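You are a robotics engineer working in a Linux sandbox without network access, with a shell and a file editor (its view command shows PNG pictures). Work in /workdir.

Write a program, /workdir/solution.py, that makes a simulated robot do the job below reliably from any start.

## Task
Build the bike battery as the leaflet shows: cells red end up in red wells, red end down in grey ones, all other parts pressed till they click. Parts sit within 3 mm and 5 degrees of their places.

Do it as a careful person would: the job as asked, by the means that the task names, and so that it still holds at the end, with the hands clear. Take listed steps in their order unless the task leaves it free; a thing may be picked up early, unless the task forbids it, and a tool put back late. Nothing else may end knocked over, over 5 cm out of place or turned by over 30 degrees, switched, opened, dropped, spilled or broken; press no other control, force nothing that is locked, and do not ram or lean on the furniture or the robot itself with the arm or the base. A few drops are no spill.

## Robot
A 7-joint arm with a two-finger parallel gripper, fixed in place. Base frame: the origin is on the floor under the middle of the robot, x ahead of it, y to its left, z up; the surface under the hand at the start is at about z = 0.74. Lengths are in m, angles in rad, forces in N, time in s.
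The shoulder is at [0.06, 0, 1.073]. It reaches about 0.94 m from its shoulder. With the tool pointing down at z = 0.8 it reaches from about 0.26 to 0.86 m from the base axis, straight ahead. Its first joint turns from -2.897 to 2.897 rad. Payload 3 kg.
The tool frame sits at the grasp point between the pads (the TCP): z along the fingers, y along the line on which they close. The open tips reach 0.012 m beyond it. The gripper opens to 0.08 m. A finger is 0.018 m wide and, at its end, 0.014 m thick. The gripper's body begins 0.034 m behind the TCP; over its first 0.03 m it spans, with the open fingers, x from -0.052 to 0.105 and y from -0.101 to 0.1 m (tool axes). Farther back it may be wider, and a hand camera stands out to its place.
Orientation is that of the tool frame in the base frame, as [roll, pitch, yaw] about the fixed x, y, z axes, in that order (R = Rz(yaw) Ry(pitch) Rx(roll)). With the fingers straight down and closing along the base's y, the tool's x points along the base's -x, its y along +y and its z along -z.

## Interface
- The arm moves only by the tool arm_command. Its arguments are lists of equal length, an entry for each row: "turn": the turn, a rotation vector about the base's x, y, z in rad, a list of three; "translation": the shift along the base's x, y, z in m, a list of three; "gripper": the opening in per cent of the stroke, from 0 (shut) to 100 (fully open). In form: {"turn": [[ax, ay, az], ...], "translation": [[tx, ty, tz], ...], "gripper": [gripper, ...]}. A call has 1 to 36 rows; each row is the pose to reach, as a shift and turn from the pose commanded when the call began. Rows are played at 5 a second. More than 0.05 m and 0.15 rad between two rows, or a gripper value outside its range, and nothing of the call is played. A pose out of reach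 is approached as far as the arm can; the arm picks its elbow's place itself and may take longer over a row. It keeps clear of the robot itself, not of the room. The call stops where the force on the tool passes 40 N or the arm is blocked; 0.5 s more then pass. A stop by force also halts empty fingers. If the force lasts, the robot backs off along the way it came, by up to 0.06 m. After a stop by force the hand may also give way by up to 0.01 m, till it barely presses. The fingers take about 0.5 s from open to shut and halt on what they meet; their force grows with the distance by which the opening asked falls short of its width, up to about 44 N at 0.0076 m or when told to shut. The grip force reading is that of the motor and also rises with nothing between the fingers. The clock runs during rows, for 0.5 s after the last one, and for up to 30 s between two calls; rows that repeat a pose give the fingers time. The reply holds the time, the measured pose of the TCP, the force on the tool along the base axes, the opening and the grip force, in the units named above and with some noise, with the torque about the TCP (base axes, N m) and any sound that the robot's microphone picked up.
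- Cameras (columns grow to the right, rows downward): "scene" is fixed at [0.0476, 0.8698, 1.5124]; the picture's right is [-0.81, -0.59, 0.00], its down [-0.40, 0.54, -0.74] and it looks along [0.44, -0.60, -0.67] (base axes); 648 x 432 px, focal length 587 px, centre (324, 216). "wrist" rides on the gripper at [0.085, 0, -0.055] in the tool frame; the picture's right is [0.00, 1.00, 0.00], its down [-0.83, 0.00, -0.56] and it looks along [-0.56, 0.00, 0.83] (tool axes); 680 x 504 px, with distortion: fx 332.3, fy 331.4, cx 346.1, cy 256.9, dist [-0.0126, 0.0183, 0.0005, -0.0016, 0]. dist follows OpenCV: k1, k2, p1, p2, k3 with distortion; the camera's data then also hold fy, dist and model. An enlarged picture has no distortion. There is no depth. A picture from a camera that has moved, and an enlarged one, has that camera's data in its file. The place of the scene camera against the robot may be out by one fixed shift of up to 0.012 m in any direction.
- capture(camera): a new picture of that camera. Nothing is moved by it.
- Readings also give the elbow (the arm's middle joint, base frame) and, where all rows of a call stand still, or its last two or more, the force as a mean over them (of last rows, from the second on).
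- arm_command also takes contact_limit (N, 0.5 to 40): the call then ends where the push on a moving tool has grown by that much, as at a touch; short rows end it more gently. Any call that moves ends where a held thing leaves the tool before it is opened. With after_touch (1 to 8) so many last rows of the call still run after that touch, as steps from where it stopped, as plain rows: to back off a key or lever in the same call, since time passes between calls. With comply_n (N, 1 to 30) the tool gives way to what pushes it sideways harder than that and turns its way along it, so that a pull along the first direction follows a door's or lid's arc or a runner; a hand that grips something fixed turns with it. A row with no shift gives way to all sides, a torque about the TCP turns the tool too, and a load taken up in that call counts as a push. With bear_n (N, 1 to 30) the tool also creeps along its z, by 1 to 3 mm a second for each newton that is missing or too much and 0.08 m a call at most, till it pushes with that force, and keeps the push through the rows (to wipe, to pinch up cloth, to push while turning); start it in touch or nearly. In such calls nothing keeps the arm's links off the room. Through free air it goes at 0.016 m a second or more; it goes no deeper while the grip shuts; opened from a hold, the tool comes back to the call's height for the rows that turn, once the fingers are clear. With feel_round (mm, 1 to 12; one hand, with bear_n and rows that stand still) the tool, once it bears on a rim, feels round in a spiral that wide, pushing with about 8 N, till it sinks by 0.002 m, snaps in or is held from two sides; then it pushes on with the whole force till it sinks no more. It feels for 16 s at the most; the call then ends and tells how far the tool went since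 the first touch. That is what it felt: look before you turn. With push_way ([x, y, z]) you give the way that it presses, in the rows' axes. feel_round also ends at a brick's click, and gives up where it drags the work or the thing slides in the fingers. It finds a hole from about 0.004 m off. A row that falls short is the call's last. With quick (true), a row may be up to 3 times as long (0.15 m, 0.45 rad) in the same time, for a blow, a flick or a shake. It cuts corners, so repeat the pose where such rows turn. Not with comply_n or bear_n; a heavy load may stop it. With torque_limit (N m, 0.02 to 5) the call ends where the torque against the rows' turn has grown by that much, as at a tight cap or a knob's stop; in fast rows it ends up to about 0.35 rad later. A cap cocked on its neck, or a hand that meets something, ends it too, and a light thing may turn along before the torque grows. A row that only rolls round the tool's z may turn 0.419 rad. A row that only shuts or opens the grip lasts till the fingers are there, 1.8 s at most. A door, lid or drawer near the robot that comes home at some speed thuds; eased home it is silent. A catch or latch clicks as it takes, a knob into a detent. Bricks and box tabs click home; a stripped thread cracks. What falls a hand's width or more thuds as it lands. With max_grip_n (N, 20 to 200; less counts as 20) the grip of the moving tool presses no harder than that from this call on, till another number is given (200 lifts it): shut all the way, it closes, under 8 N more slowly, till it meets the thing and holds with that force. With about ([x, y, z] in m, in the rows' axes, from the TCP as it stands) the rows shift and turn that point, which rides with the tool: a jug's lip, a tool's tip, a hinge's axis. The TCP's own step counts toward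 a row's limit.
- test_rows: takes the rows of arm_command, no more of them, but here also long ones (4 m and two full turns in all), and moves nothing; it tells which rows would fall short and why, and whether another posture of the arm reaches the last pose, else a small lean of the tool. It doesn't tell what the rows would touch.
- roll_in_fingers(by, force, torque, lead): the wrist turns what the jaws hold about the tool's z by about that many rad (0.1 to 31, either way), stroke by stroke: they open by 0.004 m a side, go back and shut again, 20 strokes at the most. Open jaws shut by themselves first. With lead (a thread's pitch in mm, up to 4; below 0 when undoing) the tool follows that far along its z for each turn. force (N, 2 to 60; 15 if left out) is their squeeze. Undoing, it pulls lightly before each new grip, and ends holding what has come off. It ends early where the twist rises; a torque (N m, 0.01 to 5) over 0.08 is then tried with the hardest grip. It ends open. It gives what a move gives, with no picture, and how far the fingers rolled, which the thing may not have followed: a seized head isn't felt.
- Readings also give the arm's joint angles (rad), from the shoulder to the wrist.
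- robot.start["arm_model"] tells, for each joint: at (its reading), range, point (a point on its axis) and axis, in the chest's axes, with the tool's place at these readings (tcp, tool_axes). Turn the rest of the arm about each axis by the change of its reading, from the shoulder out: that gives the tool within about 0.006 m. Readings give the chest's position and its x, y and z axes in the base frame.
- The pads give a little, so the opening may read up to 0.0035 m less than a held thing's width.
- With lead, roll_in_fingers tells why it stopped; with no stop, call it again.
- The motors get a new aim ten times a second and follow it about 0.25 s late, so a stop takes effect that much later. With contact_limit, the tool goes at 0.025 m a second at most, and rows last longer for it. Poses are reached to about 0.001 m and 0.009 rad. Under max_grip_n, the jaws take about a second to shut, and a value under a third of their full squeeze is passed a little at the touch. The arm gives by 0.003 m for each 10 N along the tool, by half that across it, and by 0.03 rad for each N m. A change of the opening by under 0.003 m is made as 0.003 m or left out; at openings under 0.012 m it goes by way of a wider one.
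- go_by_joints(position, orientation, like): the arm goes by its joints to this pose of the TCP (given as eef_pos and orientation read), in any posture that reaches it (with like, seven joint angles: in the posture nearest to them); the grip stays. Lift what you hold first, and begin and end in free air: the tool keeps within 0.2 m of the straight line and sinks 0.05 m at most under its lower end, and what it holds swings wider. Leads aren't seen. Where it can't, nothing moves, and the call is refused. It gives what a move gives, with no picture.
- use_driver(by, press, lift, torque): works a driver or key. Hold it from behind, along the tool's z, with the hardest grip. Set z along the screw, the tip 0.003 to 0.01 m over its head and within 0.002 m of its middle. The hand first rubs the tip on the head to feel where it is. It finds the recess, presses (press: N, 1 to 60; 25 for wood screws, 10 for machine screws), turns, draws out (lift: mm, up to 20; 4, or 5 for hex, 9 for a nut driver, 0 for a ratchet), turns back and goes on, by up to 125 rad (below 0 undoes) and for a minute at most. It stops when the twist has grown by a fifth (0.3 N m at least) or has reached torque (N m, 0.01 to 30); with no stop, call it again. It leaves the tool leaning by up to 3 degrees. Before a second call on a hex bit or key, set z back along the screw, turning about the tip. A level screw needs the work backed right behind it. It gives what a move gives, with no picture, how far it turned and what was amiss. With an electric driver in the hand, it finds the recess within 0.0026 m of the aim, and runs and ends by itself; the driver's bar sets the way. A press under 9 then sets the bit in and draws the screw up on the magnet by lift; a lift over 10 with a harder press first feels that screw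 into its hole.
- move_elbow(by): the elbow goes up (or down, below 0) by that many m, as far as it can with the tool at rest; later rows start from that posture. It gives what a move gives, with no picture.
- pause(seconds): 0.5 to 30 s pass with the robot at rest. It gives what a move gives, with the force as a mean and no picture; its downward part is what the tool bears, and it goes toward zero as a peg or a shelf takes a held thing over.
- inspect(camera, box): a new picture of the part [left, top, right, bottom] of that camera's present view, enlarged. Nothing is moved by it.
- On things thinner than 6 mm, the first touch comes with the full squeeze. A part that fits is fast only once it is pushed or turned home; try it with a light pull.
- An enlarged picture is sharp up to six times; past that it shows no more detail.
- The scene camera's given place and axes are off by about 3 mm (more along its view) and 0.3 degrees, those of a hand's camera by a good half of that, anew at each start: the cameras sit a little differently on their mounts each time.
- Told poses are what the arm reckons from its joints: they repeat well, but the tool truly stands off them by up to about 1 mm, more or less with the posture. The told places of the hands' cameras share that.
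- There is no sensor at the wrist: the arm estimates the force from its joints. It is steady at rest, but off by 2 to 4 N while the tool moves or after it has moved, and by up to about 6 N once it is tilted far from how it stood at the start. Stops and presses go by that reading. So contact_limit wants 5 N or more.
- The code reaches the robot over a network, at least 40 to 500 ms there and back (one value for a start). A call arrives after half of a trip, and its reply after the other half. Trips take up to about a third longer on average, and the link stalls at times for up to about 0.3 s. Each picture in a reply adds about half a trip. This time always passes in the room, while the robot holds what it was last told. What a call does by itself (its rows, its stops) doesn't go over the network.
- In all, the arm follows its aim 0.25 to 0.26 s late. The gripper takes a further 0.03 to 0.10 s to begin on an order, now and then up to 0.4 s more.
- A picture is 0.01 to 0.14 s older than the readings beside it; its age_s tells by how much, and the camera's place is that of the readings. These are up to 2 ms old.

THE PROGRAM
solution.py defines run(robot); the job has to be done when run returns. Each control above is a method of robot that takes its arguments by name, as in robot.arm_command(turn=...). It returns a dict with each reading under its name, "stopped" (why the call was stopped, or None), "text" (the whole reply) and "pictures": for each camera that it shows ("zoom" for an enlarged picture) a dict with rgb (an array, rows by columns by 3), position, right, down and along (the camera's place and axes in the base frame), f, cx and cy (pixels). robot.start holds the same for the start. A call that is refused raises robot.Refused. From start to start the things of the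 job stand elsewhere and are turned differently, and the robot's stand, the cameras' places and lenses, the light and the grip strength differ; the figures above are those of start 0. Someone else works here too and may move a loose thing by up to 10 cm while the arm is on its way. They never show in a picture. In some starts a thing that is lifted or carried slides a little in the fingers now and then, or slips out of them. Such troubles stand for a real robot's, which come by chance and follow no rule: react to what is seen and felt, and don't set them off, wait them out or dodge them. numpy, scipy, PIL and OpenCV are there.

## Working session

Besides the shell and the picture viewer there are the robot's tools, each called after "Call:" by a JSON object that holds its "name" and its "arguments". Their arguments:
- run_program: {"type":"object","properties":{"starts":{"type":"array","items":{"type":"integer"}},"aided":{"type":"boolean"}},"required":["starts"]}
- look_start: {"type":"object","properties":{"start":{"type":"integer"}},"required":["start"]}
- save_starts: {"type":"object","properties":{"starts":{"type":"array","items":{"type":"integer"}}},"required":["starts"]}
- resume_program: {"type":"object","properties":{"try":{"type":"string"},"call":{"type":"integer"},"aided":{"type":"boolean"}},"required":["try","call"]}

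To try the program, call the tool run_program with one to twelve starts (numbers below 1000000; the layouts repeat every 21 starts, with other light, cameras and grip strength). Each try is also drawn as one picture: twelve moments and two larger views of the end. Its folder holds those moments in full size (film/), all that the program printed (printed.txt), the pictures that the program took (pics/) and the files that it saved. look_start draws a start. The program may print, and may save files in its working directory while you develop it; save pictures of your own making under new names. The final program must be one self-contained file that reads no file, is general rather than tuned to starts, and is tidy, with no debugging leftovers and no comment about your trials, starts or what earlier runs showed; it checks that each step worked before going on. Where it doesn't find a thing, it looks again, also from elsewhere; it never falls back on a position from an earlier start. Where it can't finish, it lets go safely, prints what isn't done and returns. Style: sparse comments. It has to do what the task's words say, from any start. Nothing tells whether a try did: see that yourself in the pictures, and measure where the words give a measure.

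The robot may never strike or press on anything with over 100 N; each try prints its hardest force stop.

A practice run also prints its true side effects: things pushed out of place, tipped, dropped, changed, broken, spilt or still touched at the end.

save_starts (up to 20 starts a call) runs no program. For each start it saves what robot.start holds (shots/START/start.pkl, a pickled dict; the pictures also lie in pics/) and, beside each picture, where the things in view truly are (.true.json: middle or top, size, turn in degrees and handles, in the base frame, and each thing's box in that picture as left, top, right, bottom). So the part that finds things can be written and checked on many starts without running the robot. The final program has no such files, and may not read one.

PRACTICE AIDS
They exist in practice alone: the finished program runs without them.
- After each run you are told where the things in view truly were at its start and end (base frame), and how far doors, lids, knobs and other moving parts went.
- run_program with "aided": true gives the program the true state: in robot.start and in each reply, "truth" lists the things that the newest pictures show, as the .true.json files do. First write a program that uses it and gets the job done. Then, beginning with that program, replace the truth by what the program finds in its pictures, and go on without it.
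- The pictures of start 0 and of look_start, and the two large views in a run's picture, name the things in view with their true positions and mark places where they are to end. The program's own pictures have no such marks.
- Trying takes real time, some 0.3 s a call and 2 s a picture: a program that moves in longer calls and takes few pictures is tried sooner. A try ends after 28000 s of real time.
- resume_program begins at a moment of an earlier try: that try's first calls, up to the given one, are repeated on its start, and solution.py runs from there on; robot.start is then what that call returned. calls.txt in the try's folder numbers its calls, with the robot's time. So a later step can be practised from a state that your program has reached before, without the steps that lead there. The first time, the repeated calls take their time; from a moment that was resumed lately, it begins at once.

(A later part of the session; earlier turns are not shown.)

View /workdir/runs/010_start0/film.png

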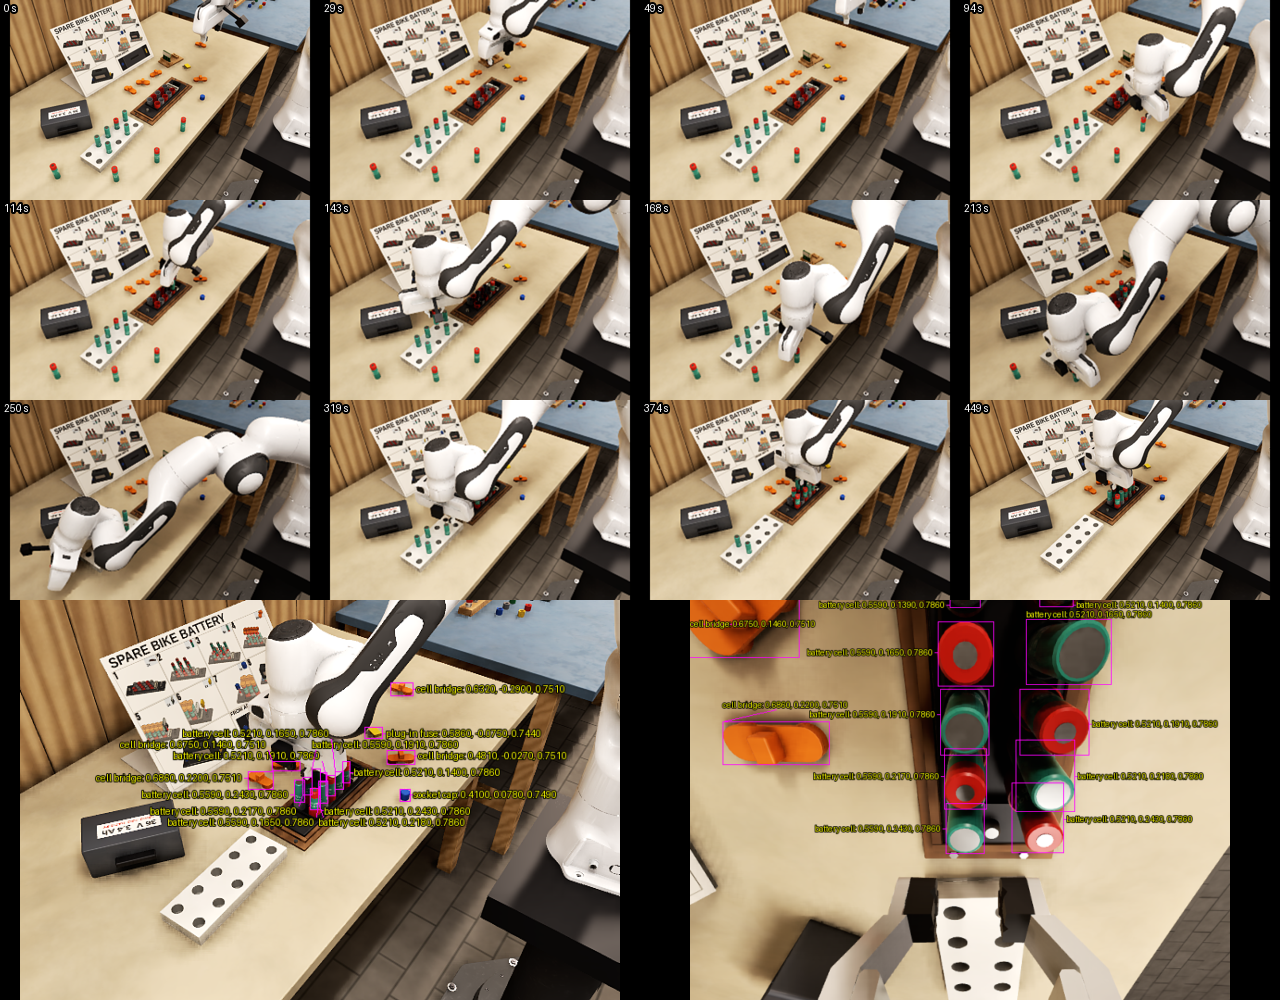

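```bash
cd /workdir && ls runs/010_start0/pics | head -8; ls runs/010_start0/pics | wc -l; sed -n '37,42p;156,161p' runs/010_start0/calls.txt | cut -c1-200; df -h . | tail -1; du -sh runs; ls runs/010_start0/pics | grep png | tr '\n' ' ' | cut -c1-1200
```

```text
000_scene.json
000_scene.png
000_wrist.json
000_wrist.png
002_wrist.json
002_wrist.png
005_zoom.json
005_zoom.png
118
37 71.3 s capture
38 94.2 s arm_command
39 94.7 s capture
40 96.0 s arm_command
41 96.5 s inspect
42 97.9 s arm_command
156 294.4 s arm_command
157 296.1 s arm_command
158 296.6 s inspect
159 302.7 s arm_command
160 303.1 s inspect
161 304.9 s arm_command
/dev/vda        252G  2.3G   79G   3% /
799M	runs
000_scene.png 000_wrist.png 002_wrist.png 005_zoom.png 007_zoom.png 010_zoom.png 012_zoom.png 015_zoom.png 017_zoom.png 020_zoom.png 022_zoom.png 026_wrist.png 029_wrist.png 033_wrist.png 035_wrist.png 039_wrist.png 042_wrist.png 044_wrist.png 047_wrist.png 050_wrist.png 052_zoom.png 062_zoom.png 064_zoom.png 077_wrist.png 079_zoom.png 088_zoom.png 091_zoom.png 102_wrist.png 104_zoom.png 114_zoom.png 116_zoom.png 127_wrist.png 129_zoom.png 138_zoom.png 140_zoom.png 153_wrist.png 155_zoom.png 164_zoom.png 168_zoom.png 178_wrist.png 180_zoom.png 188_zoom.png 191_zoom.png 201_wrist.png 203_zoom.png 211_zoom.png 214_zoom.png 223_wrist.png 226_zoom.png 234_zoom.png 236_zoom.png 246_wrist.png 248_zoom.png 257_zoom.png 259_zoom.png 269_wrist.png 271_zoom.png 279_zoom.png 281_zoom.png 
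```

```bash
cd /workdir && python - <<'EOF'
import cv2,numpy as np
ims=[cv2.resize(cv2.imread(f'runs/010_start0/pics/{n}.png'),(453,336),interpolation=cv2.INTER_AREA) for n in ('079_zoom','088_zoom','091_zoom','248_zoom','257_zoom','259_zoom','246_wrist','188_zoom','191_zoom')]
cv2.imwrite('v/a.png',np.vstack([np.hstack(ims[i:i+3]) for i in (0,3,6)]))
EOF
```

```text
(no output)
```

View /workdir/v/a.png

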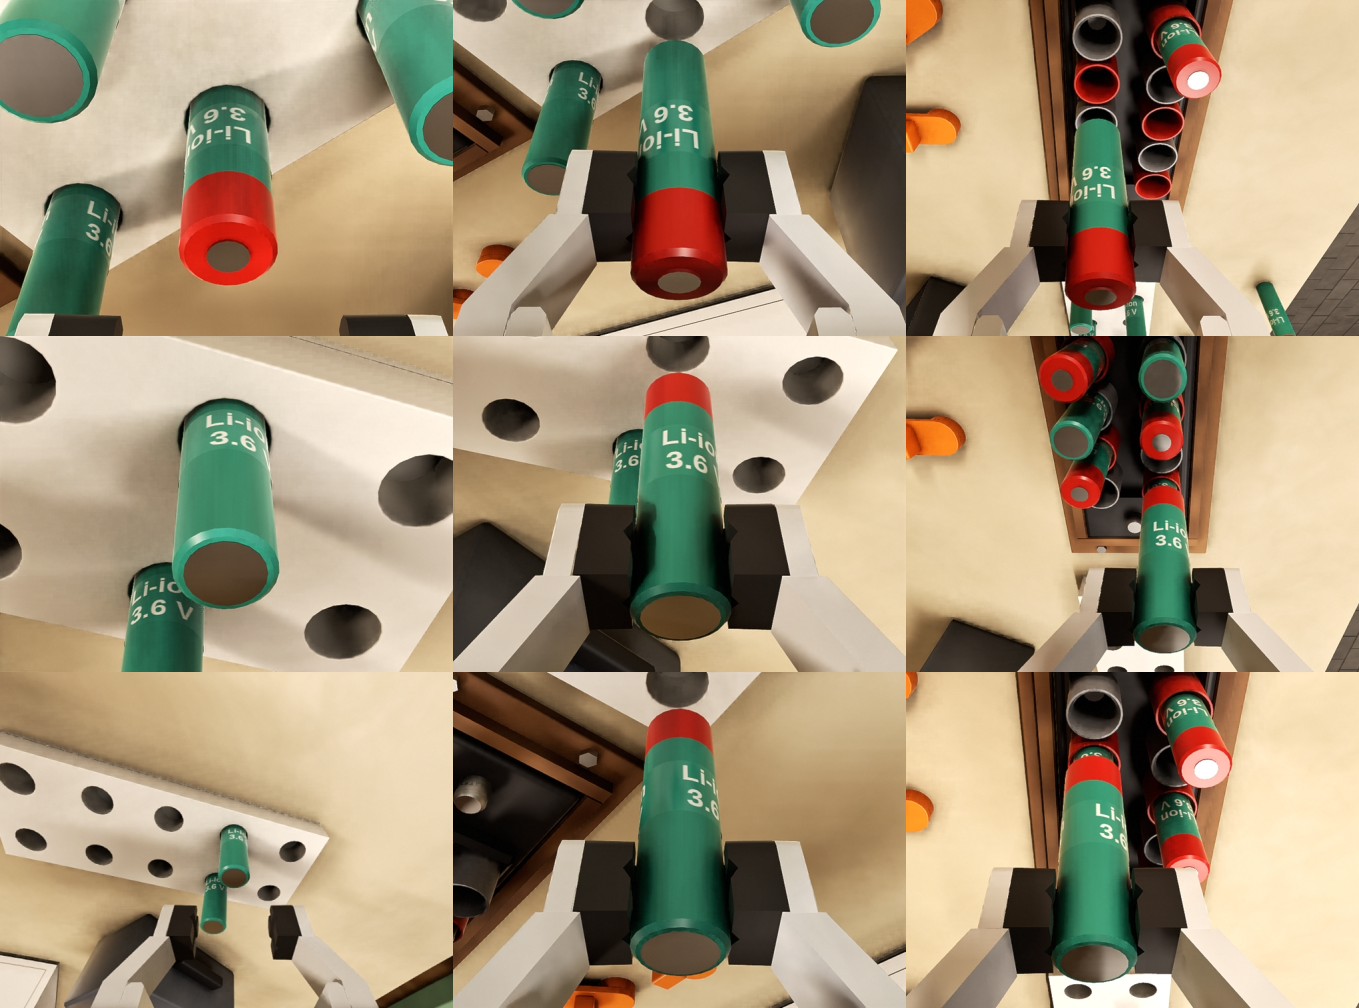

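```bash
cd /workdir; wc -l src/*.py dev/*.py; cat src/01_base.py src/02_vision.py
```

```text
    80 src/01_base.py
   297 src/02_vision.py
   176 src/03_body.py
   113 src/04_things.py
   124 src/05_arm.py
   121 src/06_world.py
   230 src/07_find.py
   252 src/08_plan.py
   269 src/09_job.py
    13 dev/c0.py
    10 dev/c1.py
    87 dev/common.py
    16 dev/d1.py
    18 dev/d2.py
    25 dev/d3.py
     3 dev/ed.py
    14 dev/g1.py
     8 dev/g2.py
    31 dev/g3.py
    20 dev/g4.py
    16 dev/g5.py
    23 dev/g6.py
    25 dev/g7.py
    74 dev/geo.py
    18 dev/hand.py
    21 dev/k0.py
    13 dev/k1.py
    55 dev/lib0.py
    20 dev/map.py
    56 dev/old_find.py
    39 dev/p1.py
    19 dev/p2.py
    17 dev/p3.py
    18 dev/p4.py
     5 dev/s1.py
    19 dev/s2.py
     8 dev/s3.py
    13 dev/s4.py
    15 dev/s5.py
    13 dev/tile.py
     4 dev/x1.py
    26 dev/x_cal.py
    57 dev/x_dbg.py
    36 dev/x_survey.py
  2517 total
"""Builds the spare bike battery: cells, bridges, control board, fuse, socket cap and cover."""
import copy
import itertools

import cv2
import numpy as np
from scipy import ndimage
from scipy.spatial import ConvexHull
from scipy.spatial.transform import Rotation

MM = 0.001
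DEG = np.pi / 180
X, Y, Z = np.eye(3)


class Trouble(Exception):
    """A step did not work out."""


# ---------------------------------------------------------------- poses

def unit(v):
    return v / np.linalg.norm(v)


def pose(R=None, p=(0, 0, 0)):
    T = np.eye(4)
    if R is not None:
        T[:3, :3] = R
    T[:3, 3] = p
    return T


def shift(*p):
    return pose(None, p[0] if len(p) == 1 else p)


def turn(vector):
    return pose(cv2.Rodrigues(np.asarray(vector, float))[0])


def turn_of(T):
    return Rotation.from_matrix(T[:3, :3]).as_rotvec()


def inv(T):
    return pose(T[:3, :3].T, -T[:3, :3].T @ T[:3, 3])


def apply(T, points):
    return points @ T[:3, :3].T + T[:3, 3]


def frame(y, z, p=(0, 0, 0)):
    z = unit(np.asarray(z, float))
    y = unit(y - z * (y @ z))
    return pose(np.stack([np.cross(y, z), y, z], 1), p)


def heading(angle):
    return np.array([np.cos(angle), np.sin(angle), 0.0])


def apart(A, B):
    return np.linalg.norm(A[:3, 3] - B[:3, 3]), np.linalg.norm(turn_of(inv(A) @ B))


def nudged(T, x):
    """T shifted by x[:3] and turned about its own origin by x[3:], both in the outer axes."""
    return pose(turn(x[3:])[:3, :3] @ T[:3, :3], T[:3, 3] + x[:3])


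def between(A, B, k):
    return nudged(A, k * np.r_[B[:3, 3] - A[:3, 3], turn_of(B @ inv(A))])


def ramp(v, low, high):
    return np.clip((v - low) / (high - low), 0, 1)


# ---------------------------------------------------------------- pictures

PLAIN = ("any", "metal")


def colour_score(rgb, name):
    """How well colours (float, 0..1) match a named colour, from 0 to 1."""
    hsv = cv2.cvtColor(np.ascontiguousarray(rgb, np.float32).reshape(-1, 1, 3), cv2.COLOR_RGB2HSV)
    h, s, v = np.moveaxis(hsv.reshape(rgb.shape), -1, 0)

    def tint(a, b, c, d, pale, full):
        hue = (h - a) % 360 + a
        return ramp(hue, a, b) * ramp(hue, d, c) * ramp(s, pale, full) * ramp(v * s, 0.035, 0.08)

    if name == "red":
        return tint(-28, -16, 10, 16, 0.28, 0.5)
    if name == "teal":
        return tint(120, 138, 185, 200, 0.14, 0.3)
    if name == "orange":
        return tint(10, 16, 39, 45, 0.6, 0.75) * ramp(v, 0.2, 0.35)
    if name == "yellow":
        return tint(42, 48, 66, 74, 0.45, 0.62)
    if name == "blue":
        return tint(195, 205, 238, 250, 0.3, 0.45)
    if name == "green":
        return tint(75, 92, 146, 156, 0.25, 0.42)
    if name == "board":
        return np.maximum(tint(75, 92, 146, 156, 0.25, 0.42), ramp(v, 0.3, 0.18))
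    if name == "wood":
        return tint(20, 26, 40, 45, 0.33, 0.44) * ramp(s, 0.8, 0.7)
    if name == "table":
        beige = ramp(h, 15, 28) * ramp(h, 75, 62) * ramp(s, 0.04, 0.08) * ramp(v, 0.4, 0.55)
        return np.maximum(beige, ramp(v, 0.88, 0.96)) * ramp(s, 0.42, 0.32)
    if name == "paper":
        return 1 - ramp(h, 15, 28) * ramp(h, 75, 62) * ramp(s, 0.075, 0.125) * ramp(v, 0.3, 0.45)
    if name == "dark":
        return ramp(v * s, 0.17, 0.11) * ramp(v, 0.72, 0.55) * (1 - ramp(s, 0.2, 0.3) * ramp(v, 0.16, 0.28))
    if name == "white":
        return ramp(s, 0.125, 0.075) * ramp(v, 0.5, 0.65)
    return np.ones_like(v)


def balance(rgb):
    """Gains that take the colour cast out of a picture, judged by the beige table."""
    h, s, v = cv2.cvtColor(rgb / np.float32(255), cv2.COLOR_RGB2HSV).reshape(-1, 3).T
    table = (h > 25) & (h < 70) & (s > 0.07) & (s < 0.48) & (v > np.median(v) * 0.9)
    if table.mean() < 0.05:
        return np.ones(3)
    gains = np.array([1.064, 1, 0.862]) / np.median(rgb.reshape(-1, 3)[table], 0)
    return gains / gains.min()


class View:
    """A picture, freed of distortion, with its camera: `given` is that camera's pose as it came, `T` as corrected."""

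    def __init__(self, picture, gains=np.ones(3)):
        rgb = picture["rgb"]
        self.size = np.array(rgb.shape[1::-1])
        self.f = np.array([picture["f"], picture.get("fy", picture["f"])])
        self.c = np.array([picture["cx"], picture["cy"]]) - 0.5
        self.K = np.array([[self.f[0], 0, self.c[0]], [0, self.f[1], self.c[1]], [0, 0, 1]])
        self.border = 0
        if np.any(picture.get("dist", 0)):
            maps = cv2.initUndistortRectifyMap(self.K, np.array(picture["dist"]), None, self.K, rgb.shape[1::-1], cv2.CV_32FC1)
            rgb = cv2.remap(rgb, *maps, cv2.INTER_CUBIC, borderMode=cv2.BORDER_REPLICATE)
            self.border = 12
        self.rgb = np.minimum(rgb * np.float32(gains / 255), 1)
        self.T = self.given = frame(np.array(picture["down"]), picture["along"], picture["position"])
        self.hidden = []
        self.scores = {}

    def project(self, points, T=None):
        T = self.T if T is None else T
        P = (points - T[:3, 3]) @ T[:3, :3]
        return P[..., :2] / np.maximum(P[..., 2:], 1e-3) * self.f + self.c

    def depth(self, points):
        return (points - self.T[:3, 3]) @ self.T[:3, 2]

    def on_level(self, pixels, z):
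        rays = np.c_[(np.asarray(pixels) - self.c) / self.f, np.ones(len(pixels))] @ self.T[:3, :3].T
        return self.T[:3, 3] + rays * ((z - self.T[2, 3]) / np.minimum(rays[:, 2], -1e-3))[:, None]

    def inside(self, pixels, border=0):
        return np.all((pixels >= self.border + border) & (pixels <= self.size - 1 - self.border - border), -1)

    def at(self, pixels):
        u, v = np.clip(pixels.round(), 0, self.size - 1).astype(int).T
        return self.rgb[v, u]

    def strips(self, pixels, normals, offsets):
        along = np.c_[-normals[:, 1], normals[:, 0]]
        grids = [((pixels + side * along)[:, None] + offsets[:, None] * normals[:, None]).astype(np.float32) for side in (-1, 0, 1)]
        return sum(cv2.remap(self.rgb, g[..., 0], g[..., 1], cv2.INTER_LINEAR, borderMode=cv2.BORDER_REPLICATE) for g in grids) / 3

    def silhouette(self, shapes):
        mask = np.zeros(self.size[::-1], np.uint8)
        for solids, T in shapes:
            for solid in solids:
                corners = self.project(apply(T, solid.points)).clip(-1e4, 1e4)
                cv2.fillConvexPoly(mask, cv2.convexHull(corners.astype(np.int32)), 1)
        return mask

    def free(self, others=()):
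        """The pixels that neither the fingers nor the other things take up."""
        mask = np.pad(np.ones(self.size[::-1] - 2 * self.border, np.uint8), self.border)
        return cv2.erode(mask & (1 - self.silhouette(self.hidden)), np.ones((9, 9), np.uint8)) & (1 - self.silhouette(others))

    def score(self, name):
        if name not in self.scores:
            self.scores[name] = (255 * colour_score(self.rgb, name)).astype(np.uint8)
        return self.scores[name]


class Solid:
    """A convex piece of a thing, in the thing's own axes."""

    def __init__(self, points, colour=None):
        self.points = np.asarray(points, float)
        self.colour = colour
        self.planes = np.unique(ConvexHull(self.points).equations.round(7), axis=0)
        self.middle = self.points.mean(0)
        self.radius = np.linalg.norm(self.points - self.middle, axis=1).max()

    def depth(self, points):
        return -(points @ self.planes[:, :3].T + self.planes[:, 3]).max(-1)

    def cuts(self, eye, points, grow):
        """Where the lines from the eye (0) through the points (1) enter the piece; inf if they miss it."""
        rays = points - eye
        entry = np.full(len(points), np.inf)
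        to = self.middle - eye
        near = to @ to - (rays @ to) ** 2 / (rays * rays).sum(1) < (self.radius + 2 * abs(grow)) ** 2
        if near.any():
            gap = self.planes[:, :3] @ eye + self.planes[:, 3] - grow
            slope = rays[near] @ self.planes[:, :3].T
            t = -gap / np.where(np.abs(slope) < 1e-12, 1e-12, slope)
            first = np.where(slope < 0, t, -np.inf).max(1)
            last = np.where(slope >= 0, t, np.inf).min(1)
            entry[near] = np.where((first < last) & (last > 0), first, np.inf)
        return entry


def block(size, at=(0, 0, 0), colour=None, rounded=0.0):
    corners = np.array(list(itertools.product((-1, 1), repeat=3)))
    ball = np.array([unit(np.array(v, float)) for v in itertools.product((0, 1, 2), repeat=3) if max(v) == 2])
    inner = np.array(size) / 2 - rounded
    points = corners[:, None] * (inner + rounded * ball) if rounded else corners * inner
    return Solid((points.reshape(-1, 3) + at) * MM, colour)


def drum(profile, centres=((0, 0),), colour=None):
    """Rings of (diameter, height) round one or more upright axes."""
    a = np.arange(40) * np.pi / 20
    rings = [np.c_[x + d / 2 * np.cos(a), y + d / 2 * np.sin(a), z + 0 * a] for d, z in profile for x, y in centres]
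    return Solid(np.vstack(rings) * MM, colour)


def outline(view, solids, T, others, spacing):
    """Visible points on the outlines of the coloured pieces: places in the thing's axes, image normals, pieces."""
    eye = apply(inv(T), view.T[:3, 3])
    found = []
    for k, solid in enumerate(solids):
        world = apply(T, solid.points)
        if solid.colour is None or view.depth(world).min() < 0.02:
            continue
        pixels = view.project(world)
        ring = cv2.convexHull(pixels.astype(np.float32), returnPoints=False)[:, 0]
        a, b = ring, np.roll(ring, -1)
        side = pixels[b] - pixels[a]
        length = np.linalg.norm(side, axis=1) + 1e-9
        ends = np.cumsum(length)
        at = np.arange(spacing / 2, ends[-1], max(spacing, ends[-1] / 400))
        i = np.searchsorted(ends, at)
        t = (1 - (ends[i] - at) / length[i])[:, None]
        points = solid.points[a[i]] * (1 - t) + solid.points[b[i]] * t
        normals = np.c_[side[i, 1], -side[i, 0]] / length[i, None]
        normals *= np.sign((normals * (pixels[a[i]] - pixels.mean(0))).sum(1))[:, None]
        keep = view.inside(view.project(apply(T, points)), 4)
        for j, other in enumerate(solids):
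            if j != k and keep.any():
                same = other.colour == solid.colour != "rim"
                keep &= other.cuts(eye, points, 0.3 * MM if same else -0.3 * MM) > (1e6 if same else 0.999)
        found.append((points[keep], normals[keep], np.full(keep.sum(), k)))
    if not found:
        return np.zeros((0, 3)), np.zeros((0, 2)), np.zeros(0, int)
    points, normals, piece = (np.concatenate(f) for f in zip(*found))
    keep = ~covered(view, apply(T, points), others)
    return points[keep], normals[keep], piece[keep]


def covered(view, points, others=()):
    """Which points lie behind the fingers or behind other things, given as (pieces, pose)."""
    hidden = np.zeros(len(points), bool)
    for solids, T in itertools.chain(view.hidden, others):
        back = inv(T)
        eye, local = apply(back, view.T[:3, 3]), apply(back, points)
        for solid in solids:
            hidden |= solid.cuts(eye, local, 0.6 * MM) < 0.995
    return hidden


def find_edges(view, pixels, normals, colours, reach):
    """Looks along the normals for the step out of each piece's colour. Gives offsets in pixels and weights."""
    step = max(0.5, reach / 24)
    n = int(np.ceil(reach / step))
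    pad = int(np.ceil(2.5 / step)) + 1
    t = np.arange(-n - pad, n + pad + 1) * step
    strips = view.strips(pixels, normals, t)
    match = np.zeros(strips.shape[:2])
    for name in set(colours):
        match[colours == name] = colour_score(strips[colours == name], name)
    slope = ndimage.gaussian_filter1d(strips, max(1, 0.8 / step), axis=1, order=1, mode="nearest") / step
    strength = np.linalg.norm(slope, axis=2)
    inner, outer = match[:, :-2 * pad], match[:, 2 * pad:]
    middle = strength[:, pad:-pad]
    peak = (middle >= strength[:, pad - 1:-pad - 1]) & (middle >= strength[:, pad + 1:len(t) - pad + 1])
    change = np.where(np.isin(colours, PLAIN)[:, None], 1, np.maximum(inner - outer, 0))
    merit = peak * change * middle / (middle + 0.03 / max(1, step))
    return summit(strength, merit, t, pad, reach, 0.1, 0.45)


def find_ridges(view, pixels, normals, reach, width):
    """Looks along the normals for a thin bright line. Gives offsets in pixels and weights."""
    step = max(0.5, width / 4)
    n, pad = int(np.ceil(reach / step)), int(np.ceil(1.2 * width / step)) + 1
    t = np.arange(-n - pad, n + pad + 1) * step
    light = ndimage.gaussian_filter1d(view.strips(pixels, normals, t).mean(2), 0.3 * width / step, axis=1, mode="nearest")
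    middle = light[:, pad:-pad]
    merit = (middle - np.maximum(light[:, :-2 * pad], light[:, 2 * pad:])) / (middle + 0.1)
    peak = (middle >= light[:, pad - 1:-pad - 1]) & (middle >= light[:, pad + 1:len(t) - pad + 1])
    return summit(light, np.maximum(merit, 0) * peak, t, pad, reach, 0.04, 0.2)


def summit(strength, merit, t, pad, reach, low, high):
    best = (merit * np.exp(-0.7 * (t[pad:-pad] / reach) ** 2)).argmax(1)
    rows = np.arange(len(best))
    a, b, c = (strength[rows, best + pad + k] for k in (-1, 0, 1))
    offset = t[best + pad] + (t[1] - t[0]) * np.clip(0.5 * (a - c) / np.minimum(a - 2 * b + c, -1e-9), -1, 1)
    return offset, ramp(merit[rows, best], low, high)


def measure(view, solids, T, others, reach):
    """Edge points of a thing in one view: places, normals, measured positions along them, weights, m per pixel."""
    scale = max(view.depth(T[:3, 3]), 0.03) / view.f[0]
    points, normals, piece = outline(view, solids, T, others, max(2.5, 0.5 * MM / scale))
    if not len(points):
        return None
    pixels = view.project(apply(T, points))
    colours = np.array([s.colour or "" for s in solids])[piece]
    offset, weight = find_edges(view, pixels, normals, colours, max(reach / scale, 2))
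    rims = colours == "rim"
    if rims.any():
        offset[rims], weight[rims] = find_ridges(view, pixels[rims], normals[rims], max(reach / scale, 2), max(1.1 * MM / scale, 1.5))
    return points, normals, (pixels * normals).sum(1) + offset, weight, scale


def solve(misses, weights, slack, start, width):
    """Robust least squares over x; slack is the spread expected of each entry of start + x."""
    x = np.zeros(len(slack))
    r0 = misses(x)
    free = np.flatnonzero(slack)
    J = np.stack([(misses(np.eye(len(x))[k] * 1e-5) - r0) / 1e-5 for k in free], 1)
    prior = (width / slack[free]) ** 2
    w = weights
    for k in (3, 2, 1.4, 1, 1, 1):
        w = weights / (1 + ((r0 + J @ x[free]) / (k * width)) ** 2) ** 2
        x[free] = -np.linalg.solve((J.T * w) @ J + np.diag(prior), (J.T * w) @ r0 + prior * start[free])
    return x, r0 + J @ x[free]


def fit(views, solids, T, slack, reaches, others=(), axes=None):
    """Moves T, in the given axes, till the thing's outline lies on the edges seen. Also gives the share of it that does."""
    total = np.zeros(6)
    share = 0.0
    axes = shift(T[:3, 3]) if axes is None else axes
    local = inv(axes) @ T

    def moved(x):
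        return axes @ shift(total[:3] + x[:3]) @ turn(total[3:] + x[3:]) @ local

    for reach in reaches:
        seen = [(v, m) for v in views for m in [measure(v, solids, T, others, reach)] if m]
        if not seen or sum(m[3].sum() for _, m in seen) < 6:
            return T, 0.0

        def misses(x):
            return np.concatenate([((v.project(apply(moved(x), m[0])) * m[1]).sum(1) - m[2]) * m[4] for v, m in seen])

        weights = np.concatenate([m[3] for _, m in seen])
        pixel = np.concatenate([np.full(len(m[3]), m[4]) for _, m in seen])
        x, left = solve(misses, weights, np.asarray(slack, float), total, max(reach / 4, 0.6 * pixel.mean()))
        T, total = moved(x), total + x
        share = np.mean((weights > 0.2) & (np.abs(left) < 0.4 * MM + 1.2 * pixel))
    return T, share
```

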